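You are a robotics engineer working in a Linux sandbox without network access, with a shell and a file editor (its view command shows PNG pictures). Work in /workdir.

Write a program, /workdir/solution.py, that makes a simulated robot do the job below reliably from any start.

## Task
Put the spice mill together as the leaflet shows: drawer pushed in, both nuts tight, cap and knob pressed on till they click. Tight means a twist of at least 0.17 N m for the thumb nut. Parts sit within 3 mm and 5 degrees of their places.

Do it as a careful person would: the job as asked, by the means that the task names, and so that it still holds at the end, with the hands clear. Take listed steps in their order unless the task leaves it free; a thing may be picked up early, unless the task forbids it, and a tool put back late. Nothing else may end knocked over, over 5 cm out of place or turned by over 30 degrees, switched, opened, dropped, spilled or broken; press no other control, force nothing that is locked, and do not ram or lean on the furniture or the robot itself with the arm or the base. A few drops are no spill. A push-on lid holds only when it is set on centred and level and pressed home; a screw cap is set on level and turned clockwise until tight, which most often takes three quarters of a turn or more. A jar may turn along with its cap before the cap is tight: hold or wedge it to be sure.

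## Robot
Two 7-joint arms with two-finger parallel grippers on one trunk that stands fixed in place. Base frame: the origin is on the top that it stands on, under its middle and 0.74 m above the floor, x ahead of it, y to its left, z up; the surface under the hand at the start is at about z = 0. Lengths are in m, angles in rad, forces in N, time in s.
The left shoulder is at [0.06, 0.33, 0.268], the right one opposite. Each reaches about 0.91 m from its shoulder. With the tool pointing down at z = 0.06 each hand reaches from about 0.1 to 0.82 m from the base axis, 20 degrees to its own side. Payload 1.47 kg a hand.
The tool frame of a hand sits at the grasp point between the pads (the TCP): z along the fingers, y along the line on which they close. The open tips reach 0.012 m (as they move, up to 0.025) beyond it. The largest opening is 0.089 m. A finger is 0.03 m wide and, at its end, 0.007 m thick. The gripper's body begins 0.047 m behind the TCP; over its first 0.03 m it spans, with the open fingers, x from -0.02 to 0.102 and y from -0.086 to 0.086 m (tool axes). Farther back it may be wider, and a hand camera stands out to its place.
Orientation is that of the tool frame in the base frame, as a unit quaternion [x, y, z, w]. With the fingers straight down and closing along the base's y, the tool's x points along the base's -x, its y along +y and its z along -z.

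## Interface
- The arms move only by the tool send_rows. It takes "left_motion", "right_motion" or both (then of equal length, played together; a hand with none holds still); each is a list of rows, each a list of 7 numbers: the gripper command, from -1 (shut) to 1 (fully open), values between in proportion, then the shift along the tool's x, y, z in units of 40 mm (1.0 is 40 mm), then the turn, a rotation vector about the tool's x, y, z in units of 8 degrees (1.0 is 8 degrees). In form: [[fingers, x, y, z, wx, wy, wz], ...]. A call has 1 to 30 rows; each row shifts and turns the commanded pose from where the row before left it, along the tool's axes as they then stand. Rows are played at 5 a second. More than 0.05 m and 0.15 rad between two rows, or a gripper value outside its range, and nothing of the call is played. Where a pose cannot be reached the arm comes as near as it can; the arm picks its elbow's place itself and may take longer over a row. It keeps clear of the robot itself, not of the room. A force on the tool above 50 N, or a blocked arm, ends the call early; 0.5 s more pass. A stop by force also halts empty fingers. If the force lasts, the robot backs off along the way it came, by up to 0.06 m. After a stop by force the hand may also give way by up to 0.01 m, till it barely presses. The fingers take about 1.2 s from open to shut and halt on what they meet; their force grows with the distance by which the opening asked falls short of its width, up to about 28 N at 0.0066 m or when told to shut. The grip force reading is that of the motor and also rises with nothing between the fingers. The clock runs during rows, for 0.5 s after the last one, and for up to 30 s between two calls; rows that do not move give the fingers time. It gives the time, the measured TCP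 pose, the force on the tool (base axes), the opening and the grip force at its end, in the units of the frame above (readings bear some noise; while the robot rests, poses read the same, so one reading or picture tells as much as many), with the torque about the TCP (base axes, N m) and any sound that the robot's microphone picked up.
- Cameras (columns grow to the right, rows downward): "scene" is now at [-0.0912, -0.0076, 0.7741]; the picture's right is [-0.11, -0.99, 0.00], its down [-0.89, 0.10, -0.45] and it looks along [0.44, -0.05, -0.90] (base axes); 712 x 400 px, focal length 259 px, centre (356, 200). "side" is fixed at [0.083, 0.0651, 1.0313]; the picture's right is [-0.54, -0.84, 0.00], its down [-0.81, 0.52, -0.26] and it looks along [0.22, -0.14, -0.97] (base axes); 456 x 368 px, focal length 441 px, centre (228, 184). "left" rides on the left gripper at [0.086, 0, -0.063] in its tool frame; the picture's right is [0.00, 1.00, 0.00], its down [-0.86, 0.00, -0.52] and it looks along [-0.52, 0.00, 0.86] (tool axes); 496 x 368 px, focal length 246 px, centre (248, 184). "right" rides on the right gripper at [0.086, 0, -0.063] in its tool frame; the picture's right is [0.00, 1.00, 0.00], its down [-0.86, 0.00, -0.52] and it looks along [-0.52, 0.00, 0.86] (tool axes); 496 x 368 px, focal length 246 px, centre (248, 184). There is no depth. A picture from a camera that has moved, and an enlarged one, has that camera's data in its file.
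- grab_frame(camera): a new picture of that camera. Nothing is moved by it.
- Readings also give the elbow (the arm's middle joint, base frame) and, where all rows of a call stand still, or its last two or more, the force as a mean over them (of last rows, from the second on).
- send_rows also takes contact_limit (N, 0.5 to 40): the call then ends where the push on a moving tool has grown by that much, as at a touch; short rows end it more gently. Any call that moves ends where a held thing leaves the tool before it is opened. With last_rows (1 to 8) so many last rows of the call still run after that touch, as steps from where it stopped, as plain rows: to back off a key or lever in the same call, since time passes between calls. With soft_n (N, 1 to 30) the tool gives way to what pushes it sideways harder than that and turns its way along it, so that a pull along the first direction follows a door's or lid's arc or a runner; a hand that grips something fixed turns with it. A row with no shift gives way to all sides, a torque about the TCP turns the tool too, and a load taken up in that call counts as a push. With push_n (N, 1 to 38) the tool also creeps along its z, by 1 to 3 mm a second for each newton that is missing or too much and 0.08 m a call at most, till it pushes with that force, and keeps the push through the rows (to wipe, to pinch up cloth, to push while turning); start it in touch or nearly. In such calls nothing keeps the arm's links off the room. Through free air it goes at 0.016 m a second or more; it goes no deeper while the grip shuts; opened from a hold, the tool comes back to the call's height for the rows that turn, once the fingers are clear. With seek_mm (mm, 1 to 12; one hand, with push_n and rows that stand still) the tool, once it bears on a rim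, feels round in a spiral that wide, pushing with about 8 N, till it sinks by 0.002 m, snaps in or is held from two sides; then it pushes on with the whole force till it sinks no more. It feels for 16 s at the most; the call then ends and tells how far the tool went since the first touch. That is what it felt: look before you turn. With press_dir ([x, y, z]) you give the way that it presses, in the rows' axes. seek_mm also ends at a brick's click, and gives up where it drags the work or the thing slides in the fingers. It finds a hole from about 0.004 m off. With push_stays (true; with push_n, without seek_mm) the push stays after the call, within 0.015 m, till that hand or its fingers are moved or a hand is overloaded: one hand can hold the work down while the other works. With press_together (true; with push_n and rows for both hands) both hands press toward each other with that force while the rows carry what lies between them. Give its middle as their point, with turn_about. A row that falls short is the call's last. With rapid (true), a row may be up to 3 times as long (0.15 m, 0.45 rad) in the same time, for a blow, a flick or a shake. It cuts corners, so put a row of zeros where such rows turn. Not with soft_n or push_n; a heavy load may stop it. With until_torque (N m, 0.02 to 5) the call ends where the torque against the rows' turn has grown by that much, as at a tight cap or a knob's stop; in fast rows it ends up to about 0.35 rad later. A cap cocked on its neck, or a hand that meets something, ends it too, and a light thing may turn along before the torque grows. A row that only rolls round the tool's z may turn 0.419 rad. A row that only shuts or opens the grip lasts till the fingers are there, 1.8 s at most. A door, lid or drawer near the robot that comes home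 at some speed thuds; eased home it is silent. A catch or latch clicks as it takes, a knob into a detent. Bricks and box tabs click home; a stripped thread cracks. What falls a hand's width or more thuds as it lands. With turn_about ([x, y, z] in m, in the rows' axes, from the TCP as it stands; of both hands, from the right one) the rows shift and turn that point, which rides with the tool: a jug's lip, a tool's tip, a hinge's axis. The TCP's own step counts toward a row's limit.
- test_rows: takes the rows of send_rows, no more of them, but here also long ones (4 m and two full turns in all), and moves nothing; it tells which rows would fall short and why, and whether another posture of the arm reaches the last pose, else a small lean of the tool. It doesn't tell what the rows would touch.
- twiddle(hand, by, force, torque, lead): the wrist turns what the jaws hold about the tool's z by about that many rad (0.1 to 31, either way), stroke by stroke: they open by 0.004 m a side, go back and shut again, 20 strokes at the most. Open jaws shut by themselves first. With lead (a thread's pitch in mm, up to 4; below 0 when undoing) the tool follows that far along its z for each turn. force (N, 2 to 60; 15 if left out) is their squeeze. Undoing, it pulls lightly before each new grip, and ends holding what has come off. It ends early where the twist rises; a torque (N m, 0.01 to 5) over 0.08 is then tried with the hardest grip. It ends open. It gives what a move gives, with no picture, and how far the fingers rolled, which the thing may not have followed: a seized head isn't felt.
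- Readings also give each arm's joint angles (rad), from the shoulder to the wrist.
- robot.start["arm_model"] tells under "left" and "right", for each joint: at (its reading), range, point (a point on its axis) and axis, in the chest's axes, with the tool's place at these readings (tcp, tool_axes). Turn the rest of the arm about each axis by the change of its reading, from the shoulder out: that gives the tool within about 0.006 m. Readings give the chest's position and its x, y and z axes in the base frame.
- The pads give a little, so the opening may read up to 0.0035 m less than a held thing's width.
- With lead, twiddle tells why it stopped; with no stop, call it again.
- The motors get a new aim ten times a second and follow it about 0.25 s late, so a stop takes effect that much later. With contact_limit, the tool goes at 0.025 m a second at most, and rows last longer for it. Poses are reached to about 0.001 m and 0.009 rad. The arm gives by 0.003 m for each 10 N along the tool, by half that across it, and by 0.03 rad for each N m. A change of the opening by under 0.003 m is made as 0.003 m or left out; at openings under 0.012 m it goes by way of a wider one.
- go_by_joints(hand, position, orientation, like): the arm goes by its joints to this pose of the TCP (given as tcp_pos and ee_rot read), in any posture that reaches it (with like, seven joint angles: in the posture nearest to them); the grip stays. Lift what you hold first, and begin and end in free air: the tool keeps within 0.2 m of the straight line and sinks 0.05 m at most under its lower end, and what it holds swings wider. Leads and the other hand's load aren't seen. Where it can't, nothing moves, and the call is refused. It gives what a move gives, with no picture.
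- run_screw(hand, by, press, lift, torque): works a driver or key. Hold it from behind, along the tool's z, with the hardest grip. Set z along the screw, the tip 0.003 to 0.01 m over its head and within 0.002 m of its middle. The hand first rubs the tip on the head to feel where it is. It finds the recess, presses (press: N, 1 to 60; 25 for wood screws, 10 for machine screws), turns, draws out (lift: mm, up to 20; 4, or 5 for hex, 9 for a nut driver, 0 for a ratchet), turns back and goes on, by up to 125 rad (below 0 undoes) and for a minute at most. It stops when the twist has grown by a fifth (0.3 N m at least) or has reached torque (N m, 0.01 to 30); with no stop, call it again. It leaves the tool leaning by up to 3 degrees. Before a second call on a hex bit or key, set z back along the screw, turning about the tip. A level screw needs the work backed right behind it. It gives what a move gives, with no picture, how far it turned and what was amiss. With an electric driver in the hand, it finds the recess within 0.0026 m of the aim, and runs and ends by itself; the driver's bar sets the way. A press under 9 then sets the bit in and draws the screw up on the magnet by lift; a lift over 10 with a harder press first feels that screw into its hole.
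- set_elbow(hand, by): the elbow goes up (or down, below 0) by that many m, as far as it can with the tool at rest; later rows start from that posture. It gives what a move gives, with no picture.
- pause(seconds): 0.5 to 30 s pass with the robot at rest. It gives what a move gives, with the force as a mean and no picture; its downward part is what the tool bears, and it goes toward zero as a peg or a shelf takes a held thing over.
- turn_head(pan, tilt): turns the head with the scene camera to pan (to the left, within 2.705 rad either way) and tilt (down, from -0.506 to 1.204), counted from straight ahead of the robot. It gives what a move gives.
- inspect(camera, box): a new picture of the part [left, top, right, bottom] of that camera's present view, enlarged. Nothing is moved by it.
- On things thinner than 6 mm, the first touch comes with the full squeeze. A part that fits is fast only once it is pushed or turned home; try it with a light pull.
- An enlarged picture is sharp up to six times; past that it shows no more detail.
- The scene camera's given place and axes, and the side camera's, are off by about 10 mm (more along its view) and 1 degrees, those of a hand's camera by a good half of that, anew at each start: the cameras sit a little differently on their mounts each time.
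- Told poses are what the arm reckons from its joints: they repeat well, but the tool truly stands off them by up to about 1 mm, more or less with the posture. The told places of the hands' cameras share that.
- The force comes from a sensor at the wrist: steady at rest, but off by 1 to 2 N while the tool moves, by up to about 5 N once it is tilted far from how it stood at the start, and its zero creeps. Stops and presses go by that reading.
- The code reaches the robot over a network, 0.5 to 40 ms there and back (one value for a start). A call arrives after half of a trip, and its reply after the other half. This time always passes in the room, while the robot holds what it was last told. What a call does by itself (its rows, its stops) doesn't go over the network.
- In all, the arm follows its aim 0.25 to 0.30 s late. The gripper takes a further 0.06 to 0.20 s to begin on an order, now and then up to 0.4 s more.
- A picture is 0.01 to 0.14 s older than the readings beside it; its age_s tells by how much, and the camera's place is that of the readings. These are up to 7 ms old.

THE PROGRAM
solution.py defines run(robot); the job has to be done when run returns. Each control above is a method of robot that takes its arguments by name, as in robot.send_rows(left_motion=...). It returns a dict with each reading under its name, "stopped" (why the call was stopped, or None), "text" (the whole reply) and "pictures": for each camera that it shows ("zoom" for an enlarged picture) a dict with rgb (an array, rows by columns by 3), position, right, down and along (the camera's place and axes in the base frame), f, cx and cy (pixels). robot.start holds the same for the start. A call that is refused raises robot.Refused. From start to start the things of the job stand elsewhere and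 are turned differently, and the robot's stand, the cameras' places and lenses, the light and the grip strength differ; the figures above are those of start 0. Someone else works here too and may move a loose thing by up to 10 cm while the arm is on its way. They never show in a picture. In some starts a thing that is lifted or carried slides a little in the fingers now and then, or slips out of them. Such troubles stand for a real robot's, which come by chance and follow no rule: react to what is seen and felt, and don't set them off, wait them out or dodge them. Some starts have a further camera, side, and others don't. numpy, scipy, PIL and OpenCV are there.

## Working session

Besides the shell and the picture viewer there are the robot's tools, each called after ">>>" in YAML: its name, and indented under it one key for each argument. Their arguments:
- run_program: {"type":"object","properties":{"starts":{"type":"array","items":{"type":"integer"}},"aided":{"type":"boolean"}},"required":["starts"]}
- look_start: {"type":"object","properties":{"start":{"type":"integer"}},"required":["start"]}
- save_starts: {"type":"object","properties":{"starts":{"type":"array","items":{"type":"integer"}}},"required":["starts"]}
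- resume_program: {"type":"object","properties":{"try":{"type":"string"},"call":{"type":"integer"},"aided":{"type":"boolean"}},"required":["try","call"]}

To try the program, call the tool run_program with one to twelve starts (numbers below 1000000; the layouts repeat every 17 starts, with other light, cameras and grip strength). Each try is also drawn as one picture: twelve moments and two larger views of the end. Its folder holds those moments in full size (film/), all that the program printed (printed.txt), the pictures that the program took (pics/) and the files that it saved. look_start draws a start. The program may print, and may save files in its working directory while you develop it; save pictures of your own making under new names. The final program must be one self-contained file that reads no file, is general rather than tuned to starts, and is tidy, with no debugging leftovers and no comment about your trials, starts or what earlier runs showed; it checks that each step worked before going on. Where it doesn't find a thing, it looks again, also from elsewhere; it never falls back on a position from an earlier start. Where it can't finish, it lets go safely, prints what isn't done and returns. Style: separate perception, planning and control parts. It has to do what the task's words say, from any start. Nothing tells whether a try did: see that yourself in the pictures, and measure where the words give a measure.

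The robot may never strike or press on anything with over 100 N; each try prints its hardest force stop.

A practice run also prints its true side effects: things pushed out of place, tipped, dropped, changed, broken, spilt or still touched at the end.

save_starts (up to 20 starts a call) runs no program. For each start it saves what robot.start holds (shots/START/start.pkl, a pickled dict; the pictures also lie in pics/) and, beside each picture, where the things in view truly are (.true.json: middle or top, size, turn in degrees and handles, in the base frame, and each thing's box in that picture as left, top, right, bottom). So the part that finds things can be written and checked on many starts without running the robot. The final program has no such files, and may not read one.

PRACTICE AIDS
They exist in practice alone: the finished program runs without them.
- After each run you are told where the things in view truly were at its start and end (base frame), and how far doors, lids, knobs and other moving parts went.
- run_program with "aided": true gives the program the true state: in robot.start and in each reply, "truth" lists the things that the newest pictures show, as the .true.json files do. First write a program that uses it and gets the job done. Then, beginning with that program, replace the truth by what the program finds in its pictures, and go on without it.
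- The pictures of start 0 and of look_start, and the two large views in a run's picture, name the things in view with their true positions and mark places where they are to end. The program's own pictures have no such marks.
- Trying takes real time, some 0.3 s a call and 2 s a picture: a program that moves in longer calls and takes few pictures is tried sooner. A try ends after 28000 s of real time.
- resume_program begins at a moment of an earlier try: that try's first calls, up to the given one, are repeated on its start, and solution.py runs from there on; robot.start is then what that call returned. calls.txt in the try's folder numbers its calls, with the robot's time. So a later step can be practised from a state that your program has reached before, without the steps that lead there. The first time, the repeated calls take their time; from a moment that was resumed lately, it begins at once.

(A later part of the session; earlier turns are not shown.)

>>> run_program:
  starts: [2,3,4,6,9,12,13,14,16]
  aided: true

```text
start 2: the program ran to its end; ended at 1434 s after 913 calls; force stops 0; side effects: none; picture: runs/043_start2/film.png
truly, at the start (base frame, m): spice mill case middle [0.333, -0.042, 0.058], turned -91.0 degrees; mill drawer middle [0.192, -0.396, 0.029], turned -19.0 degrees; cone spindle middle [0.384, 0.093, 0.067], turned -148.0 degrees; burr ring middle [0.336, 0.251, 0.025], turned -26.0 degrees; mill hopper middle [0.169, 0.194, 0.038], turned -178.0 degrees; setting wheel middle [0.4, -0.216, 0.016], turned 148.0 degrees; mill crank middle [0.311, -0.292, 0.025], turned 75.0 degrees; thumb nut middle [0.212, -0.088, 0.023], turned 93.0 degrees; thumb nut middle [0.134, 0.019, 0.012], turned 176.0 degrees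; spindle cap middle [0.289, 0.13, 0.02], turned -155.0 degrees; crank knob middle [0.019, -0.094, 0.013], turned -92.0 degrees; spice mill leaflet middle [0.549, -0.074, 0.133], turned -91.0 degrees; spice mill board middle [0.283, -0.041, 0.011], turned -91.0 degrees
truly, at the end (base frame, m): spice mill case middle [0.332, -0.043, 0.058], turned -91.0 degrees; mill drawer middle [0.31, -0.042, 0.043], turned -91.0 degrees; cone spindle middle [0.333, -0.043, 0.118], turned 178.0 degrees; burr ring middle [0.332, -0.043, 0.087], turned -136.0 degrees; mill hopper middle [0.332, -0.043, 0.116], turned -91.0 degrees; setting wheel middle [0.332, -0.043, 0.146], turned -8.0 degrees; mill crank middle [0.331, -0.084, 0.161], turned -92.0 degrees; thumb nut middle [0.331, -0.117, 0.107], turned 44.0 degrees; thumb nut middle [0.334, 0.031, 0.107], turned 10.0 degrees; spindle cap middle [0.333, -0.043, 0.17], turned -155.0 degrees; crank knob middle [0.329, -0.126, 0.173], turned 164.0 degrees
Trying to put the hopper on: there is no free way for the arm.
The spice mill is put together.

start 3: the program ran to its end; ended at 1356 s after 966 calls; force stops 0; side effects: none; picture: runs/043_start3/film.png
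truly, at the start (base frame, m): spice mill case middle [0.38, 0.02, 0.058], turned -90.0 degrees; mill drawer middle [0.223, -0.314, 0.033], turned -117.0 degrees; cone spindle middle [0.461, 0.231, 0.067], turned -165.0 degrees; burr ring middle [0.386, 0.372, 0.024], turned 17.0 degrees; mill hopper middle [0.193, 0.147, 0.038], turned -180.0 degrees; setting wheel middle [0.46, 0.158, 0.016], turned 151.0 degrees; mill crank middle [0.429, -0.258, 0.025], turned -77.0 degrees; thumb nut middle [0.359, -0.17, 0.023], turned 3.0 degrees; thumb nut middle [0.283, 0.046, 0.023], turned 28.0 degrees; spindle cap middle [0.249, -0.019, 0.02], turned -6.0 degrees; crank knob middle [0.082, 0.244, 0.013], turned 93.0 degrees; spice mill board middle [0.33, 0.02, 0.011], turned -90.0 degrees; spice mill leaflet middle [0.61, 0.021, 0.133], turned -91.0 degrees
truly, at the end (base frame, m): spice mill case middle [0.38, 0.02, 0.058], turned -90.0 degrees; mill drawer middle [0.357, 0.021, 0.043], turned -90.0 degrees; cone spindle middle [0.38, 0.021, 0.118], turned 180.0 degrees; burr ring middle [0.379, 0.021, 0.087], turned -4.0 degrees; mill hopper middle [0.38, 0.021, 0.116], turned 90.0 degrees; setting wheel middle [0.38, 0.021, 0.146], turned 132.0 degrees; mill crank middle [0.38, -0.02, 0.161], turned -90.0 degrees; thumb nut middle [0.38, 0.094, 0.107], turned 75.0 degrees; thumb nut middle [0.38, -0.054, 0.107], turned -114.0 degrees; spindle cap middle [0.38, 0.021, 0.17], turned -43.0 degrees; crank knob middle [0.082, 0.244, 0.013], turned 93.0 degrees
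Trying to put the setting wheel on: the hand met something on its way.
Trying to put the knob on: there is no free way for the arm.
Trying to put the knob on: there is no free way for the arm.
Trying to put the knob on: there is no free way for the arm.
Trying to put the knob on: there is no free way for the arm.
Not done: put the knob on; press the knob till it clicks

start 4: the program ran to its end; ended at 1640 s after 1085 calls; force stops 0; side effects: none; picture: runs/043_start4/film.png
truly, at the start (base frame, m): spice mill case middle [0.377, 0.014, 0.058], turned -89.0 degrees; mill drawer middle [0.264, -0.337, 0.03], turned 26.0 degrees; cone spindle middle [0.457, 0.104, 0.019], turned 57.0 degrees; burr ring middle [0.366, 0.256, 0.025], turned -160.0 degrees; mill hopper middle [0.259, 0.232, 0.038], turned -89.0 degrees; setting wheel middle [0.419, -0.136, 0.016], turned -89.0 degrees; mill crank middle [0.43, -0.235, 0.025], turned -148.0 degrees; thumb nut middle [0.257, -0.06, 0.023], turned 158.0 degrees; thumb nut middle [0.205, 0.024, 0.023], turned 66.0 degrees; spindle cap middle [0.179, -0.148, 0.01], turned 99.0 degrees; crank knob middle [0.215, -0.214, 0.032], turned 123.0 degrees; spice mill board middle [0.327, 0.013, 0.011], turned -89.0 degrees; spice mill leaflet middle [0.614, 0.075, 0.133], turned -90.0 degrees
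truly, at the end (base frame, m): spice mill case middle [0.377, 0.013, 0.058], turned -89.0 degrees; mill drawer middle [0.355, 0.013, 0.043], turned -89.0 degrees; cone spindle middle [0.378, 0.013, 0.118], turned -89.0 degrees; burr ring middle [0.377, 0.013, 0.087], turned 89.0 degrees; mill hopper middle [0.378, 0.014, 0.116], turned -89.0 degrees; setting wheel middle [0.378, 0.014, 0.146], turned -29.0 degrees; mill crank middle [0.379, -0.027, 0.162], turned -89.0 degrees; thumb nut middle [0.377, 0.087, 0.107], turned 104.0 degrees; thumb nut middle [0.378, -0.061, 0.107], turned 147.0 degrees; spindle cap middle [0.378, 0.013, 0.17], turned 114.0 degrees; crank knob middle [0.379, -0.07, 0.174], turned 145.0 degrees
Trying to put the drawer in: the drawer does not go into its place.
The spice mill is put together.

start 6: the program ran to its end; ended at 1379 s after 928 calls; force stops 0; side effects: none; picture: runs/043_start6/film.png
truly, at the start (base frame, m): spice mill case middle [0.384, 0.045, 0.058], turned -91.0 degrees; mill drawer middle [0.208, -0.255, 0.033], turned -107.0 degrees; cone spindle middle [0.437, 0.229, 0.067], turned 99.0 degrees; burr ring middle [0.42, 0.327, 0.025], turned 72.0 degrees; mill hopper middle [0.272, 0.266, 0.038], turned -91.0 degrees; setting wheel middle [0.409, -0.084, 0.016], turned 87.0 degrees; mill crank middle [0.386, -0.26, 0.025], turned 157.0 degrees; thumb nut middle [0.357, -0.106, 0.023], turned -139.0 degrees; thumb nut middle [0.205, 0.198, 0.023], turned 150.0 degrees; spindle cap middle [0.216, -0.143, 0.02], turned -78.0 degrees; crank knob middle [0.274, 0.068, 0.032], turned -148.0 degrees; spice mill leaflet middle [0.6, 0.031, 0.133], turned -92.0 degrees; spice mill board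 middle [0.334, 0.045, 0.011], turned -91.0 degrees
truly, at the end (base frame, m): spice mill case middle [0.385, 0.045, 0.058], turned -91.0 degrees; mill drawer middle [0.362, 0.045, 0.043], turned -91.0 degrees; cone spindle middle [0.384, 0.046, 0.118], turned 89.0 degrees; burr ring middle [0.384, 0.045, 0.087], turned -45.0 degrees; mill hopper middle [0.384, 0.045, 0.116], turned -91.0 degrees; setting wheel middle [0.384, 0.046, 0.146], turned -173.0 degrees; mill crank middle [0.384, 0.005, 0.161], turned -91.0 degrees; thumb nut middle [0.384, -0.029, 0.107], turned -40.0 degrees; thumb nut middle [0.385, 0.119, 0.107], turned -147.0 degrees; spindle cap middle [0.384, 0.045, 0.17], turned -162.0 degrees; crank knob middle [0.384, -0.037, 0.173], turned -115.0 degrees
Trying to start the first nut: the fingers did not shut on the part.
The spice mill is put together.

start 9: the program ran to its end; ended at 1146 s after 810 calls; force stops 0; side effects: none; picture: runs/043_start9/film.png
truly, at the start (base frame, m): spice mill case middle [0.381, 0.012, 0.058], turned 102.0 degrees; mill drawer middle [0.235, -0.274, 0.033], turned 134.0 degrees; cone spindle middle [0.451, 0.253, 0.02], turned -32.0 degrees; burr ring middle [0.427, 0.327, 0.025], turned 173.0 degrees; mill hopper middle [0.246, 0.264, 0.038], turned -99.0 degrees; setting wheel middle [0.436, -0.193, 0.016], turned 166.0 degrees; mill crank middle [0.369, -0.217, 0.025], turned -89.0 degrees; thumb nut middle [0.261, -0.072, 0.023], turned 147.0 degrees; thumb nut middle [0.191, 0.136, 0.023], turned 178.0 degrees; spindle cap middle [0.333, -0.137, 0.02], turned 151.0 degrees; crank knob middle [0.247, 0.036, 0.032], turned 23.0 degrees; spice mill board middle [0.328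, 0.022, 0.011], turned -89.0 degrees; spice mill leaflet middle [0.59, 0.051, 0.133], turned -90.0 degrees
truly, at the end (base frame, m): spice mill case middle [0.382, 0.013, 0.058], turned -92.0 degrees; mill drawer middle [0.36, 0.014, 0.043], turned -92.0 degrees; cone spindle middle [0.382, 0.014, 0.118], turned -132.0 degrees; burr ring middle [0.382, 0.014, 0.087], turned 42.0 degrees; mill hopper middle [0.382, 0.014, 0.116], turned -92.0 degrees; setting wheel middle [0.436, -0.193, 0.016], turned 166.0 degrees; mill crank middle [0.37, -0.217, 0.025], turned -89.0 degrees; thumb nut middle [0.326, -0.15, 0.024], turned 105.0 degrees; thumb nut middle [0.384, 0.087, 0.107], turned -174.0 degrees; spindle cap middle [0.344, -0.165, 0.02], turned 159.0 degrees; crank knob middle [0.4, 0.433, 0.02], turned 111.0 degrees
Trying to put the spindle in: the spindle slipped out of the fingers.
Trying to put the hopper on: the fingers did not shut on the part.
Trying to start the second nut: the thumb nut slipped out of the fingers.
Trying to start the second nut: there is no free way for the arm.
Trying to start the second nut: stopped in row 5 (right hand): the arm was blocked (arm near the robot's body); the commanded pose is now the measured one.
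Trying to start the second nut: the thumb nut is no longer where it was.
Not done: start the second nut; tighten the second nut; put the setting wheel on; put the crank on; put the cap on; press the cap till it clicks; put the knob on; press the knob till it clicks

start 12: the program ran to its end; ended at 1635 s after 1100 calls; force stops 0; side effects: none; picture: runs/043_start12/film.png
truly, at the start (base frame, m): spice mill case middle [0.373, 0.044, 0.058], turned -89.0 degrees; mill drawer middle [0.216, -0.301, 0.031], turned 124.0 degrees; cone spindle middle [0.453, 0.226, 0.067], turned 125.0 degrees; burr ring middle [0.456, 0.322, 0.025], turned 90.0 degrees; mill hopper middle [0.184, 0.245, 0.038], turned 88.0 degrees; setting wheel middle [0.383, -0.164, 0.016], turned -73.0 degrees; mill crank middle [0.422, -0.254, 0.025], turned 172.0 degrees; thumb nut middle [0.287, 0.022, 0.023], turned 10.0 degrees; thumb nut middle [0.35, -0.11, 0.023], turned -105.0 degrees; spindle cap middle [0.202, -0.007, 0.02], turned 75.0 degrees; crank knob middle [0.333, 0.171, 0.032], turned -25.0 degrees; spice mill leaflet middle [0.606, 0.03, 0.133], turned -88.0 degrees; spice mill board middle [0.323, 0.044, 0.011], turned -89.0 degrees
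truly, at the end (base frame, m): spice mill case middle [0.373, 0.044, 0.058], turned -89.0 degrees; mill drawer middle [0.351, 0.044, 0.043], turned -89.0 degrees; cone spindle middle [0.373, 0.044, 0.118], turned 92.0 degrees; burr ring middle [0.373, 0.045, 0.087], turned -31.0 degrees; mill hopper middle [0.373, 0.044, 0.116], turned 91.0 degrees; setting wheel middle [0.373, 0.044, 0.146], turned -13.0 degrees; mill crank middle [0.374, 0.003, 0.161], turned -88.0 degrees; thumb nut middle [0.371, 0.118, 0.107], turned 3.0 degrees; thumb nut middle [0.374, -0.03, 0.107], turned -20.0 degrees; spindle cap middle [0.373, 0.043, 0.171], turned 56.0 degrees; crank knob middle [0.376, -0.039, 0.174], turned -159.0 degrees
Trying to put the drawer in: the thumb nut slipped out of the fingers.
Trying to put the drawer in: the cap is no longer where it was.
Trying to put the drawer in: the drawer slipped out of the fingers.
Trying to put the crank on: the crank slipped out of the fingers.
The spice mill is put together.

start 13: the program ran to its end; ended at 1201 s after 750 calls; force stops 0; side effects: none; picture: runs/043_start13/film.png
truly, at the start (base frame, m): spice mill case middle [0.374, 0.038, 0.058], turned -88.0 degrees; mill drawer middle [0.266, -0.241, 0.033], turned -137.0 degrees; cone spindle middle [0.516, -0.087, 0.044], turned -100.0 degrees; burr ring middle [0.419, 0.263, 0.025], turned 66.0 degrees; mill hopper middle [0.222, 0.252, 0.038], turned -114.0 degrees; setting wheel middle [0.373, -0.16, 0.016], turned -3.0 degrees; mill crank middle [0.417, -0.259, 0.025], turned -89.0 degrees; thumb nut middle [0.261, -0.067, 0.023], turned -44.0 degrees; thumb nut middle [0.224, 0.065, 0.023], turned 139.0 degrees; spindle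 cap middle [0.358, -0.091, 0.02], turned -152.0 degrees; crank knob middle [0.34, 0.18, 0.032], turned -157.0 degrees; spice mill board middle [0.324, 0.036, 0.011], turned -88.0 degrees; spice mill leaflet middle [0.611, 0.017, 0.133], turned -89.0 degrees
truly, at the end (base frame, m): spice mill case middle [0.374, 0.038, 0.058], turned -89.0 degrees; mill drawer middle [0.352, 0.037, 0.043], turned -89.0 degrees; cone spindle middle [0.375, 0.038, 0.118], turned 92.0 degrees; burr ring middle [0.374, 0.037, 0.087], turned -45.0 degrees; mill hopper middle [0.375, 0.038, 0.116], turned -88.0 degrees; setting wheel middle [0.375, 0.038, 0.146], turned -10.0 degrees; mill crank middle [0.376, -0.003, 0.161], turned -88.0 degrees; thumb nut middle [0.373, 0.112, 0.107], turned 174.0 degrees; thumb nut middle [0.376, -0.036, 0.107], turned -163.0 degrees; spindle cap middle [0.375, 0.037, 0.171], turned -1.0 degrees; crank knob middle [0.378, -0.046, 0.173], turned -88.0 degrees
The spice mill is put together.

start 14: the program ran to its end; ended at 1374 s after 915 calls; force stops 0; side effects: none; picture: runs/043_start14/film.png
truly, at the start (base frame, m): spice mill case middle [0.38, 0.02, 0.058], turned -90.0 degrees; mill drawer middle [0.269, -0.288, 0.033], turned 29.0 degrees; cone spindle middle [0.443, 0.145, 0.067], turned -156.0 degrees; burr ring middle [0.413, 0.249, 0.025], turned 114.0 degrees; mill hopper middle [0.287, 0.26, 0.038], turned -73.0 degrees; setting wheel middle [0.437, -0.157, 0.016], turned -163.0 degrees; mill crank middle [0.387, -0.267, 0.025], turned -77.0 degrees; thumb nut middle [0.295, -0.112, 0.023], turned -155.0 degrees; thumb nut middle [0.2, -0.129, 0.023], turned -164.0 degrees; spindle cap middle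 [0.291, 0.003, 0.02], turned -85.0 degrees; crank knob middle [0.196, 0.089, 0.032], turned -47.0 degrees; spice mill board middle [0.33, 0.02, 0.011], turned -90.0 degrees; spice mill leaflet middle [0.6, 0.042, 0.133], turned -93.0 degrees
truly, at the end (base frame, m): spice mill case middle [0.38, 0.02, 0.058], turned -90.0 degrees; mill drawer middle [0.358, 0.021, 0.043], turned -90.0 degrees; cone spindle middle [0.38, 0.02, 0.118], turned -90.0 degrees; burr ring middle [0.38, 0.02, 0.087], turned 39.0 degrees; mill hopper middle [0.38, 0.021, 0.116], turned -90.0 degrees; setting wheel middle [0.38, 0.021, 0.146], turned -136.0 degrees; mill crank middle [0.38, -0.02, 0.162], turned -89.0 degrees; thumb nut middle [0.38, 0.094, 0.107], turned 35.0 degrees; thumb nut middle [0.38, -0.054, 0.107], turned -64.0 degrees; spindle cap middle [0.38, 0.02, 0.171], turned 153.0 degrees; crank knob middle [0.381, -0.063, 0.174], turned -36.0 degrees
Trying to put the burr ring in: the burr ring slipped out of the fingers.
Trying to put the burr ring in: stopped in row 4 (left hand): the held thing left the tool; the commanded pose is now the measured one.
Trying to put the burr ring in: the burr ring slipped out of the fingers.
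The spice mill is put together.

start 16: the program ran to its end; ended at 1326 s after 861 calls; force stops 0; side effects: none; picture: runs/043_start16/film.png
truly, at the start (base frame, m): spice mill case middle [0.38, 0.009, 0.058], turned -88.0 degrees; mill drawer middle [0.239, -0.316, 0.033], turned -109.0 degrees; cone spindle middle [0.461, 0.191, 0.067], turned -83.0 degrees; burr ring middle [0.448, 0.312, 0.025], turned -23.0 degrees; mill hopper middle [0.202, 0.21, 0.038], turned 163.0 degrees; setting wheel middle [0.393, -0.177, 0.016], turned 142.0 degrees; mill crank middle [0.434, -0.265, 0.025], turned 79.0 degrees; thumb nut middle [0.29, -0.057, 0.023], turned -36.0 degrees; thumb nut middle [0.268, 0.038, 0.023], turned 96.0 degrees; spindle cap middle [0.192, -0.044, 0.02], turned -26.0 degrees; crank knob middle [0.338, 0.219, 0.032], turned 57.0 degrees; spice mill board middle [0.33, 0.008, 0.011], turned -88.0 degrees; spice mill leaflet middle [0.605, 0.02, 0.133], turned -90.0 degrees
truly, at the end (base frame, m): spice mill case middle [0.379, 0.01, 0.058], turned -89.0 degrees; mill drawer middle [0.357, 0.009, 0.043], turned -89.0 degrees; cone spindle middle [0.379, 0.01, 0.118], turned -89.0 degrees; burr ring middle [0.379, 0.009, 0.087], turned -145.0 degrees; mill hopper middle [0.379, 0.01, 0.116], turned 91.0 degrees; setting wheel middle [0.379, 0.01, 0.146], turned -175.0 degrees; mill crank middle [0.38, -0.031, 0.162], turned -89.0 degrees; thumb nut middle [0.381, -0.064, 0.107], turned -85.0 degrees; thumb nut middle [0.377, 0.084, 0.107], turned -11.0 degrees; spindle cap middle [0.379, 0.01, 0.17], turned -34.0 degrees; crank knob middle [0.381, -0.073, 0.174], turned 20.0 degrees
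The spice mill is put together.
```

```bash
cd /workdir && cat src/c_views.py src/d_finding.py
```

```text
# ======================================================================================
# Perception: pictures, and fitting shapes to their edges
# ======================================================================================
class Camera:
    """What is known of one camera: how it sits off its told place, and its colour cast."""

    def __init__(self, shift, lean):
        self.doubt = np.repeat([shift, lean], 3)
        self.correction, self.expected, self.covariance = np.zeros(6), np.zeros(6), np.diag(self.doubt ** 2)
        self.cast = np.ones(3, np.float32)


class View:
    """A picture with its camera, and the parts of the robot that may stand in it."""

    def __init__(self, camera, told, focal, centre, rgb, body):
        self.camera, self.told, self.focal, self.centre = camera, told, focal, centre
        self.rgb, self.body = rgb, body

    @classmethod
    def of(cls, camera, tiles, body):
        """One view from rows of enlarged pictures that adjoin."""
        rgb, first = np.vstack([np.hstack([tile["rgb"] for tile in row]) for row in tiles]), tiles[0][0]
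        told = Pose(first["position"], orthonormal(np.array([first[k] for k in ("right", "down", "along")]).T))
        return cls(camera, told, float(first["f"]), np.array([first["cx"], first["cy"]]) - 0.5, rgb, body)

    @property
    def pose(self):
        return self.told * Pose().stepped(self.camera.correction)

    def project(self, points):
        seen = self.pose.local(points)
        return seen[..., :2] / np.maximum(seen[..., 2:], 1e-3) * self.focal + self.centre

    def contains(self, pixels, border=0):
        size = np.array(self.rgb.shape[1::-1])
        return ((pixels >= border) & (pixels <= size - 1 - border)).all(-1)

    def pixel_at(self, point):
        return max(self.pose.local(point)[2], 0.02) / self.focal

    def around(self, points, margin, pixel):
        """The part of this view that shows the points, with pixels no finer than asked; or None."""
        corners = self.project((np.reshape(points, (-1, 1, 3)) + CUBE * margin * 0.7).reshape(-1, 3))
        size = np.array(self.rgb.shape[1::-1])
        low, high = (np.clip(c, 0, size).astype(int) for c in (corners.min(0), corners.max(0)))
        scale = min(1.0, self.pixel_at(np.reshape(points, (-1, 3)).mean(0)) / pixel)
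        if (high - low).min() * scale < 12:
            return None
        rgb = self.rgb[low[1]:high[1], low[0]:high[0]].astype(np.float32)
        rgb = cv2.resize(rgb, None, fx=scale, fy=scale, interpolation=cv2.INTER_AREA)
        return View(self.camera, self.told, self.focal * scale, (self.centre - low + 0.5) * scale - 0.5, rgb, self.body)

    def tones(self):
        """The picture in a scale that makes edges alike in light and shade."""
        return cv2.GaussianBlur(np.sqrt(self.rgb.astype(np.float32) / 255), (0, 0), 0.8)

    def edges(self):
        """The strength of the edge at each pixel, and the direction across it."""
        gx, gy = (cv2.Sobel(self.tones, -1, *order, scale=1 / 8) for order in ((1, 0), (0, 1)))
        xx, xy, yy = dots(gx, gx), dots(gx, gy), dots(gy, gy)
        return np.clip((np.sqrt(xx + yy) - 0.006) / 0.02, 0, 1), np.arctan2(2 * xy, xx - yy) / 2

    def near_edge(self):
        return cv2.dilate((self.edges()[0] > 0.5).astype(np.uint8), np.ones((5, 5)))

    def read(self, layer, points):
        """What a layer of the picture's size holds at the points, and which of them are in the picture."""
        pixels = np.rint(self.project(points)).astype(int)
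        inside = self.contains(pixels)
        return layer[pixels[:, 1] * inside, pixels[:, 0] * inside].astype(np.float32), inside

    def meets(self, points, things):
        return met_behind(self.pose.p, points, [*things, *self.body])

    def shows(self, points, things):
        return self.contains(self.project(points), 3) & (self.meets(points, things)[0] > -1.5 * MM)

    def nearest_edges(self, points, tangents, reach):
        """Offsets in pixels to the edges next to the points, their strength, and pixels per metre of shift."""
        pixels, pose = self.project(points), self.pose
        along = self.project(points + 0.01 * tangents) - pixels
        along /= np.linalg.norm(along, axis=1, keepdims=True) + 1e-12
        across = along[:, ::-1] * [-1, 1]
        steps = np.arange(-reach - 2, reach + 3)
        line = pixels[:, None] + across[:, None] * steps[:, None]
        profile = sum(cv2.remap(self.tones, (line + along[:, None] * aside).astype(np.float32), None,
                                cv2.INTER_LINEAR, borderMode=cv2.BORDER_REPLICATE) for aside in (-1.5, 0, 1.5)) / 3
        slope = np.linalg.norm(profile[:, 2:] - profile[:, :-2], axis=2) / 2
        peaks = (slope[:, 1:-1] >= slope[:, :-2]) & (slope[:, 1:-1] > slope[:, 2:])
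        merit = peaks * np.minimum(slope[:, 1:-1], 0.04) * np.exp(-0.5 * (steps[2:-2] / (0.6 * reach)) ** 2)
        best, rows = merit.argmax(1), np.arange(len(points))
        a, b, c = (slope[rows, best + k] for k in range(3))
        offsets = steps[2:-2][best] + np.clip(0.5 * (a - c) / np.minimum(a - 2 * b + c, -1e-9), -0.5, 0.5)
        strength = np.clip((b - 0.005) / 0.015, 0, 1) * (merit.max(1) > 0)
        seen = pose.local(points)
        rates = np.c_[across, -dots(across, seen[:, :2]) / seen[:, 2]] * self.focal / seen[:, 2:]
        return offsets, strength, rates @ pose.R.T


def edge_evidence(view, thing, others, reach):
    """The thing's edges that a view shows: places, lengths, and what nearest_edges tells of them."""
    points, tangents, lengths = thing.mesh.outline(thing.pose.local(view.pose.p), thing.mesh.samples)
    points, tangents = thing.pose(points), tangents @ thing.pose.R.T
    shown = view.shows(points, others)
    if not shown.any():
        return None
    return points[shown], lengths[shown], *view.nearest_edges(points[shown], tangents[shown], reach)


def edge_equations(view, thing, others, reach, shake):
    """Normal equations for the step of the thing's pose that brings its edges onto those in the view."""
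    evidence = edge_evidence(view, thing, others, reach)
    if evidence is None:
        return np.zeros((6, 6)), np.zeros(6)
    points, lengths, offsets, strength, rates = evidence
    spread = max(0.35 * reach, 0.2 * MM / view.pixel_at(thing.middle))
    weights = strength * lengths / (6 * MM) / (1 + (offsets / spread) ** 2) ** 2 / spread ** 2
    jacobian = np.c_[rates, cross(points - thing.pose.p, rates)]
    H, b = jacobian.T @ (jacobian * weights[:, None]), jacobian.T @ (weights * offsets)
    softened = np.linalg.inv(np.eye(6) + H @ (shake if np.ndim(shake) else np.diag(np.repeat([shake, 2 * shake], 3) ** 2)))
    return softened @ H, softened @ b


def stages(doubt):
    """Pixel sizes and reaches that close in on edges which are off by up to the doubt."""
    pixels = [p * MM for p in (4, 2, 1, 0.5) if p * MM < doubt / 2]
    return [(pixel, (5, 4, 3)) for pixel in pixels] + [(0.25 * MM, (4, 3, 3, 2))]


def adjust(sightings, others, doubt, cameras=()):
    """Move things, and the given cameras on their mounts, till the edges agree with the views.

    A sighting is a thing, its views, the doubts of its pose (six numbers or a covariance) and how far
    the cameras may shake against it. Returns the covariance of the first thing's pose.
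    """
    expected = [thing.pose for thing, *_ in sightings]
    doubts = [sighting[2] for sighting in sightings] + [camera.covariance for camera in cameras]
    prior = block_diag(*(np.linalg.inv(d if np.ndim(d) == 2 else np.diag(np.square(d))) for d in doubts))
    slots = np.eye(len(prior)).reshape(-1, 6, len(prior))
    for pixel, reaches in stages(doubt):
        crops = [[view.around(thing.corners, 10 * pixel + 2 * MM, pixel) for view in views]
                 for thing, views, *_ in sightings]
        for reach in reaches:
            moved = [pose.step_to(thing.pose) for pose, (thing, *_) in zip(expected, sightings)]
            H, b = prior.copy(), -prior @ np.concatenate(moved + [c.correction - c.expected for c in cameras])
            for k, (thing, _, _, shake) in enumerate(sightings):
                for view in filter(None, crops[k]):
                    h, g = edge_equations(view, thing, [t for t in others if t is not thing], reach, shake)
                    slot = slots[k]
                    if view.camera in cameras:
                        R, arm = view.pose.R, thing.pose.p - view.pose.p
                        carried = np.block([[R, cross(R.T, arm).T], [np.zeros((3, 3)), R]])
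                        slot = slot - carried @ slots[len(sightings) + cameras.index(view.camera)]
                    H, b = H + slot.T @ h @ slot, b + slot.T @ g
            steps = np.linalg.solve(H, b).reshape(-1, 6)
            for (thing, *_), step in zip(sightings, steps):
                thing.pose = thing.pose.stepped(step)
            for camera, step in zip(cameras, steps[len(sightings):]):
                camera.correction = camera.correction + step
    covariances = slots @ np.linalg.inv(H) @ slots.transpose(0, 2, 1)
    for camera, covariance in zip(cameras, covariances[len(sightings):]):
        camera.expected, camera.covariance = camera.correction, covariance
    return covariances[0]


def agreement(thing, views, others, pixel=0.5 * MM):
    """The share of the thing's visible edges that the views bear out, and the length of these edges."""
    found = total = 0.0
    for view in filter(None, (v.around(thing.corners, 6 * MM, pixel) for v in views)):
        evidence = edge_evidence(view, thing, [t for t in others if t is not thing], 3)
        if evidence:
            _, lengths, offsets, strength, _ = evidence
            found += lengths @ (strength * np.exp(-0.5 * (offsets / 1.2) ** 2))
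            total += lengths.sum()
    return found / max(total, 1e-9), total
# ======================================================================================
# Perception: finding things by their colours and edges
# ======================================================================================
# Each material from shade to gleam, and how widely its red and its yellow tint spread.
PALETTE = {
    GREEN: ((0.04, 0.04), [(8, 13, 7), (33, 43, 34), (63, 78, 68), (91, 106, 95), (128, 138, 131), (165, 168, 165)]),
    BRASS: ((0.06, 0.30), [(46, 21, 0), (87, 54, 4), (141, 102, 12), (185, 145, 35), (236, 205, 75), (255, 250, 170)]),
    RED: ((0.25, 0.10), [(51, 6, 2), (95, 12, 6), (155, 45, 38), (185, 72, 64), (215, 110, 100)]),
    BEECH: ((0.05, 0.12), [(50, 19, 3), (85, 43, 12), (130, 77, 35), (162, 105, 64), (188, 130, 88), (215, 155, 115)]),
    STEEL: ((0.04, 0.05), [(26, 21, 14), (51, 44, 35), (77, 71, 63), (105, 101, 98), (140, 137, 136), (230, 230, 230)]),
    WALNUT: ((0.11, 0.14), [(4, 2, 1), (24, 9, 2), (48, 22, 7), (63, 33, 12), (82, 48, 22)]),
    PINE: ((0.04, 0.10), [(43, 22, 3), (70, 45, 14), (94, 68, 31), (120, 90, 49), (160, 128, 85), (204, 173, 128)]),
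    BOARD: ((0.02, 0.03), [(45, 35, 21), (80, 66, 47), (112, 96, 75), (145, 126, 101), (205, 181, 149)]),
    PAPER: ((0.03, 0.04), [(125, 123, 113), (190, 188, 178), (255, 255, 250)]),
    ROBOT: ((0.05, 0.06), [(12, 11, 11), (45, 42, 44), (75, 70, 74)]),
    TABLE: ((0.06, 0.08), [(25, 12, 5), (61, 35, 17), (80, 53, 32), (104, 76, 56), (126, 99, 81), (151, 127, 112)]),
}
BOARD_TINT = np.array([1.152, 1.0, 0.798])
COLOUR_LOW, COLOUR_STEP, COLOUR_BINS = np.array([-0.7, -0.5, 2.3]), np.array([0.025, 0.025, 0.14]), (100, 110, 26)
DIRECTIONS = 8
EYES = np.array([heading(2.399963 * k) * np.sqrt(1 - z * z) + z * EZ
                 for k, z in enumerate(np.linspace(-0.998, 0.998, 400))])
TABLE_X, TABLE_Y = (-0.08, 0.70), (-0.62, 0.62)


def colour_bins(rgb):
    r, g, b = np.moveaxis(np.log(np.maximum(rgb, 0) + 10), -1, 0)
    bins = np.rint((np.stack([r - g, g - b, g], -1) - COLOUR_LOW) / COLOUR_STEP).astype(int)
    return np.ravel_multi_index(np.moveaxis(bins, -1, 0), COLOUR_BINS, mode="clip")


@functools.cache
def colour_table():
    """For each colour and material a vote, from -1 (some other material) to 1 (this one)."""
    likely = []
    for spread, shades in PALETTE.values():
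        path = np.vstack([np.linspace(a, b, 20) for a, b in zip(shades, shades[1:])])
        counts = np.bincount(colour_bins(path), minlength=np.prod(COLOUR_BINS)).reshape(COLOUR_BINS) / len(path)
        blur = np.r_[spread, 0.22] / COLOUR_STEP
        likely.append((gaussian_filter(counts, blur) + 0.2 * gaussian_filter(counts, blur + [3, 4, 1])).ravel())
    likely = np.array(likely, np.float32).T
    common = likely * [1 if m in (TABLE, BOARD) else 0 if m in (PAPER, ROBOT) else 0.25 for m in PALETTE]
    rivals = np.stack([np.delete(common, m, 1).max(1) for m in PALETTE], 1)
    return np.clip(np.log((likely + 1e-6) / (rivals + 1e-6)) / 2, -1, 1).astype(np.float32)


def colour_votes(view, rgb):
    return colour_table()[colour_bins(rgb / view.camera.cast)]


def explains(behind, material):
    """Whether a known thing's material accounts for a vote for the other material."""
    return (behind == material) | (behind == PAPER) | (behind == ROBOT) & np.isin(material, (STEEL, GREEN, PAPER))


def balance_colours(views, board, others):
    """Learn each camera's colour cast from the board."""
    points = board.pose(board.mesh.patches(EZ, 600)[0])
    for camera in {view.camera for view in views}:
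        seen = np.vstack([view.read(view.rgb, points[view.shows(points, others)])[0]
                          for view in views if view.camera is camera])
        if len(seen) > 50:
            camera.cast = (np.median((seen + 1) / (seen[:, 1:2] + 1), 0) / BOARD_TINT).astype(np.float32)


class Clues:
    """A piece of a view as layers: edges by their direction, then the votes for each material."""

    def __init__(self, view, others, slack):
        self.view = view
        strength, angle = view.edges()
        edges = strength[..., None] * np.cos(angle[..., None] - np.arange(DIRECTIONS) * np.pi / DIRECTIONS) ** 6
        if slack:
            edges = cv2.GaussianBlur(cv2.dilate(edges, np.ones((2 * slack + 1,) * 2)), (0, 0), slack)
        votes = colour_votes(view, cv2.GaussianBlur(view.rgb, (0, 0), 0.6))
        height, width = angle.shape
        v, u = np.mgrid[1:height + 2:3, 1:width + 2:3].reshape(2, -1)
        ahead = np.c_[(np.c_[u, v] - view.centre) / view.focal, np.ones(len(u))]
        behind, material = view.meets(view.pose(ahead), others)
        depth = 1 + behind / np.linalg.norm(ahead, axis=1)
        cell = np.arange(height)[:, None] // 3 * len(set(u)) + np.arange(width) // 3
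        explained = explains(material[cell, None], np.arange(len(PALETTE)))
        layers = np.dstack([edges - 0.35, np.where(explained, np.minimum(votes, 0), votes)])
        self.layers = np.pad(layers.astype(np.float32), ((1, 1), (1, 1), (0, 0)))
        self.depth = np.pad(depth[cell], 1).astype(np.float32)

    def sketch(self, thing, count):
        return sketch(thing.kind, thing.pose.local(self.view.pose.p), count)[None]

    def score(self, kind, turns, lumps, rows=None):
        """How well the thing is borne out, for each turn (first index) and each place of its lump."""
        view, centre = self.view, lumps.mean(1)
        if rows is None:
            toward = np.einsum("mi,mij->mj", view.pose.p - centre, turns)
            rows = np.array([template(kind, k) for k in (toward @ EYES.T).argmax(1)])
        points = rows[..., :3] @ turns.transpose(0, 2, 1) + centre[:, None]
        pixels = view.project(points)
        along = view.project(points + rows[..., 3:6] @ turns.transpose(0, 2, 1)) - pixels
        direction = np.rint(np.arctan2(along[..., 0], -along[..., 1]) * DIRECTIONS / np.pi) % DIRECTIONS
        layer = np.where(rows[..., 6] < 0, direction, rows[..., 6] + DIRECTIONS).astype(np.int32)
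        shifts = (view.project(lumps) - view.project(centre)[:, None]).astype(np.float32)
        height, width, count = self.layers.shape
        u, v = (np.clip(((pixels[:, None, :, k] + 1.5).astype(np.float32) + shifts[:, :, None, k]).astype(np.int32),
                        0, size - 1) for k, size in enumerate((width, height)))
        cell = v * width + u
        shown = self.depth.take(cell) > (view.pose.local(points)[:, None, :, 2] - 0.3 * kind.radius).astype(np.float32)
        return (self.layers.take(cell * count + layer[:, None]) * shown @ rows[..., 7:])[..., 0]


def sketch(kind, eye, count):
    """What the eye should see of a thing, as rows of: a point from its lump, a tangent, a material, a weight.

    Edges have the material -1. Just outside the outline, the colour that lies inside it counts against the thing.
    """
    face, materials, areas = kind.mesh.patches(eye, count)
    edge, tangents, lengths = kind.mesh.outline(eye, 2 * count)
    aside = cross(tangents, edge - eye)
    sides = (edge + np.multiply.outer([1, -1], units(aside)) * 0.12 * kind.radius)[:, ::2]
    met = kind.mesh.cast(eye, units(sides - eye).reshape(-1, 3))[1].reshape(2, -1)
    rim = (met < 0).sum(0) == 1
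    found = np.vstack([np.c_[face, 0 * face, materials, areas / kind.radius],
                       np.c_[edge, 0.1 * tangents, -np.ones(len(edge)), lengths],
                       *(np.c_[side, 0 * side, met.max(0), np.where(here < 0, -0.6, 0.6) * lengths[::2]][rim]
                         for side, here in zip(sides, met))])[:4 * count]
    rows = np.zeros((4 * count, 8), np.float32)
    rows[:len(found)] = (found - np.r_[kind.lump, np.zeros(5)]) / np.r_[np.ones(7), kind.radius]
    return rows


@functools.cache
def template(kind, eye):
    """A sparse sketch of a thing as one of the EYES sees it."""
    return sketch(kind, kind.lump + EYES[eye] * (0.3 + 2 * kind.radius), 48)


@functools.cache
def turns_of(kind, widest):
    """The ways in which a thing may lie, tilted by up to the widest angle."""
    step = max(0.3 * kind.radius / np.linalg.norm(kind.mesh.points - kind.lump, axis=1).max(), 6 * DEG)
    spins = [0] if kind.is_round else np.linspace(0, 2 * np.pi, int(2 * np.pi / step), endpoint=False)
    lean = np.pi / 2 / np.ceil(np.pi / 2 / step) if kind.is_round else 18 * DEG
    return np.array([turn(tilt * heading(way)) @ turn(spin * EZ)
                     for tilt in np.arange(0, widest + 0.01, lean)
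                     for way in np.linspace(0, 2 * np.pi, int(2 * np.pi * np.sin(tilt) / lean + 1), endpoint=False)
                     for spin in spins], np.float32)


def likely_spots(kind, views, others, count, xs=TABLE_X, ys=TABLE_Y):
    """Places where the views show the colours of the thing's lump, the best first."""
    def smooth(values, width=2):
        return gaussian_filter(values.reshape(cells.shape[:2]), width, mode="constant").ravel()

    step = kind.radius / 3.5
    cells = np.stack(np.meshgrid(np.arange(*xs, step), np.arange(*ys, step), [0.0], indexing="ij"), -1)[:, :, 0]
    cells[..., 2] = (ground(cells, others) if kind.tips else kind.floor) + kind.lump[2]
    points, total = cells.reshape(-1, 3), 0
    materials = np.unique(kind.mesh.materials[np.linalg.norm(kind.mesh.points[kind.mesh.faces].mean(1) - kind.lump,
                                                             axis=1) < 2 * kind.radius])
    for view in views:
        rgb, inside = view.read(view.rgb, points)
        votes = np.maximum(colour_votes(view, rgb)[:, materials].max(1), -0.3) * inside
        lit = np.flatnonzero(votes > 0)
        behind, material = view.meets(points[lit], others)
        votes[lit[(behind < 0) | explains(material[:, None], materials).any(1)]] = 0
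        edged = view.read(view.near_edge, points)[0] if kind.tips else np.ones(len(points))
        total = total + (smooth(votes) - 0.8 * smooth(np.maximum(votes, 0), 7)) * np.minimum(smooth(edged) / 0.3, 1)
    spots = []
    while len(spots) < count and total.max() > 0:
        spots.append(points[total.argmax()])
        total[np.linalg.norm(points[:, :2] - spots[-1][:2], axis=1) < 1.1 * kind.radius] = 0
    return spots


def clues_about(points, margin, pixel, views, others, slack):
    return [Clues(piece, others, slack) for view in views if (piece := view.around(points, margin, pixel))]


def guesses_at(kind, spot, turns, views, others, count):
    """The poses about a spot that the views bear out best, each with its score; no two alike."""
    reach = np.linalg.norm(kind.mesh.points - kind.lump, axis=1).max()
    clues = clues_about(spot, 1.3 * (reach + 0.6 * kind.radius), kind.radius / 13, views, others, 1)
    shifts = np.array([(x, y, 0) for x in range(-3, 4) for y in range(-3, 4)]) * 0.2 * kind.radius
    feet = kind.mesh.cloud[np.linspace(0, len(kind.mesh.cloud) - 1, 120).astype(int)] - kind.lump
    best = []
    for some in np.array_split(turns, len(turns) // 100 + 1):
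        lumps = np.tile(spot * [1, 1, 0] + shifts, (len(some), 1, 1))
        points = lumps[:, :, None] + (feet @ some.transpose(0, 2, 1))[:, None]
        lumps[..., 2] = (ground(points, others) - points[..., 2]).max(2) if kind.tips else kind.floor + kind.lump[2]
        scores = sum((clue.score(kind, some, lumps) for clue in clues), np.zeros(lumps.shape[:2]))
        best += [(score.max(), Pose(lump[score.argmax()] - R @ kind.lump, R))
                 for score, lump, R in zip(scores, lumps, some)]
    guesses, axes = [], slice(2 if kind.is_round else 0, 3)
    for score, pose in sorted(best, key=lambda guess: -guess[0]):
        if all(dots(pose.R.T[axes], other.R.T[axes]).min() < np.cos(35 * DEG) for _, other in guesses):
            guesses.append((score, pose))
            if len(guesses) == count:
                break
    return guesses


def climb(sightings, pivot, doubt, rounds=7, tries=400):
    """The motion about the pivot, within the doubt, after which things agree best with their clues."""
    sketches = [(thing, clue, clue.sketch(thing, 80)) for thing, clues in sightings for clue in clues]
    random, middle, spread = np.random.default_rng(0), np.zeros(6), np.eye(6)
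    for _ in range(rounds):
        draws = random.multivariate_normal(middle, spread, tries)
        shifts, turns = (draws * doubt)[:, :3], Rotation.from_rotvec((draws * doubt)[:, 3:]).as_matrix()
        scores = -0.02 * dots(draws, draws)
        for thing, clue, rows in sketches:
            lumps = pivot + shifts + turns @ (thing.pose(thing.kind.lump) - pivot)
            scores += clue.score(thing.kind, turns @ thing.pose.R, lumps[:, None], rows)[:, 0]
        best = draws[np.argsort(-scores)[:tries // 16]]
        middle, spread = best.mean(0), 1.5 * np.cov(best.T)
    return Pose(pivot).stepped(middle * doubt) * Pose(-pivot)


def aim_camera(view, landmarks, others):
    """Correct a camera roughly, so that its view shows the landmarks where they are."""
    corners = np.vstack([thing.corners for thing in landmarks])
    radius = min(thing.kind.radius for thing in landmarks)
    for pixel, share in ((radius / 10, 1.0), (radius / 25, 0.5)):
        clues = clues_about(corners, 12 * pixel, pixel, [view], others, 1)
        motion = climb([(thing, clues) for thing in landmarks], view.pose.p, view.camera.doubt * share, tries=800)
        view.camera.correction = Pose().step_to(view.told.inverse() * motion.inverse() * view.pose)


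def level_doubt(shift, angle):
    """Doubts of a pose that stays level on its ground."""
    return np.array([shift, shift, 1e-5, 1e-5, 1e-5, angle])


def merit(thing, views, others):
    """The score of a fitted thing, less what it floats over or sinks into the ground."""
    kind, points = thing.kind, thing.cloud
    clues = clues_about(thing.corners, 0.3 * kind.radius, kind.radius / 30, views, others, 0)
    score = sum(clue.score(kind, thing.pose.R[None], thing.pose(kind.lump)[None, None], clue.sketch(thing, 500))[0, 0]
                for clue in clues)
    gap = abs(np.percentile(points[:, 2] - ground(points, others), 1)) if kind.tips else 0
    return score - max(gap / MM - 2, 0) * 0.3 * len(clues)


def clashes(thing, others):
    """Whether the thing's lump lies where some other thing is."""
    lump = thing.pose(thing.kind.lump)
    return any(np.linalg.norm(other.mesh.cloud - other.pose.local(lump), axis=1).min() < 0.25 * thing.kind.radius
               for other in others if other.kind and other.kind.tips)


def settle(thing, views, others):
    """Set a fitted thing exactly level on the ground where the views bear that out as well."""
    kind, up = thing.kind, np.sign(thing.pose.R[2, 2]) * EZ
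    if abs(thing.pose.R[2, 2]) > np.cos(15 * DEG):
        flat = Thing.of(kind, thing.pose.turned(turn_vector(turn_between(thing.pose.R[:, 2], up)), thing.middle))
        flat.pose = flat.pose.raised((ground(flat.cloud, others, 2 * MM) - flat.cloud[:, 2]).max())
        adjust([(flat, views, level_doubt(2 * MM, 0.05), 0.5 * MM)], others, 2 * MM)
        is_near = np.linalg.norm(flat.corners - thing.corners, axis=1).max() < 3.5 * MM
        if agreement(flat, views, others)[0] > agreement(thing, views, others)[0] - (0.3 if is_near else 0.03):
            thing.pose = flat.pose
    if kind.is_round:
        thing.pose = thing.pose * level((0, 0, 0), azimuth(thing.pose.R[2]))


def find(kind, spots, turns, views, others, count=6):
    """Fitted things of a kind at the spots, with their merit, the best first."""
    guesses = [guess for spot in spots for guess in guesses_at(kind, spot, turns, views, others, 4)]
    found = []
    for _, pose in sorted(guesses, key=lambda guess: -guess[0])[:count]:
        thing = Thing.of(kind, pose)
        doubt = np.repeat([0.3 * kind.radius, 0.2], 3) if kind.tips else level_doubt(0.4 * kind.radius, 0.1)
        if not kind.tips:
            clues = clues_about(thing.corners, kind.radius, kind.radius / 20, views, others, 1)
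            thing.pose = climb([(thing, clues)], thing.middle, doubt) * pose
        adjust([(thing, views, doubt, 0.5 * MM)], others, 0.25 * kind.radius)
        if not clashes(thing, others):
            found.append((merit(thing, views, others), thing))
    return sorted(found, key=lambda entry: -entry[0])
```

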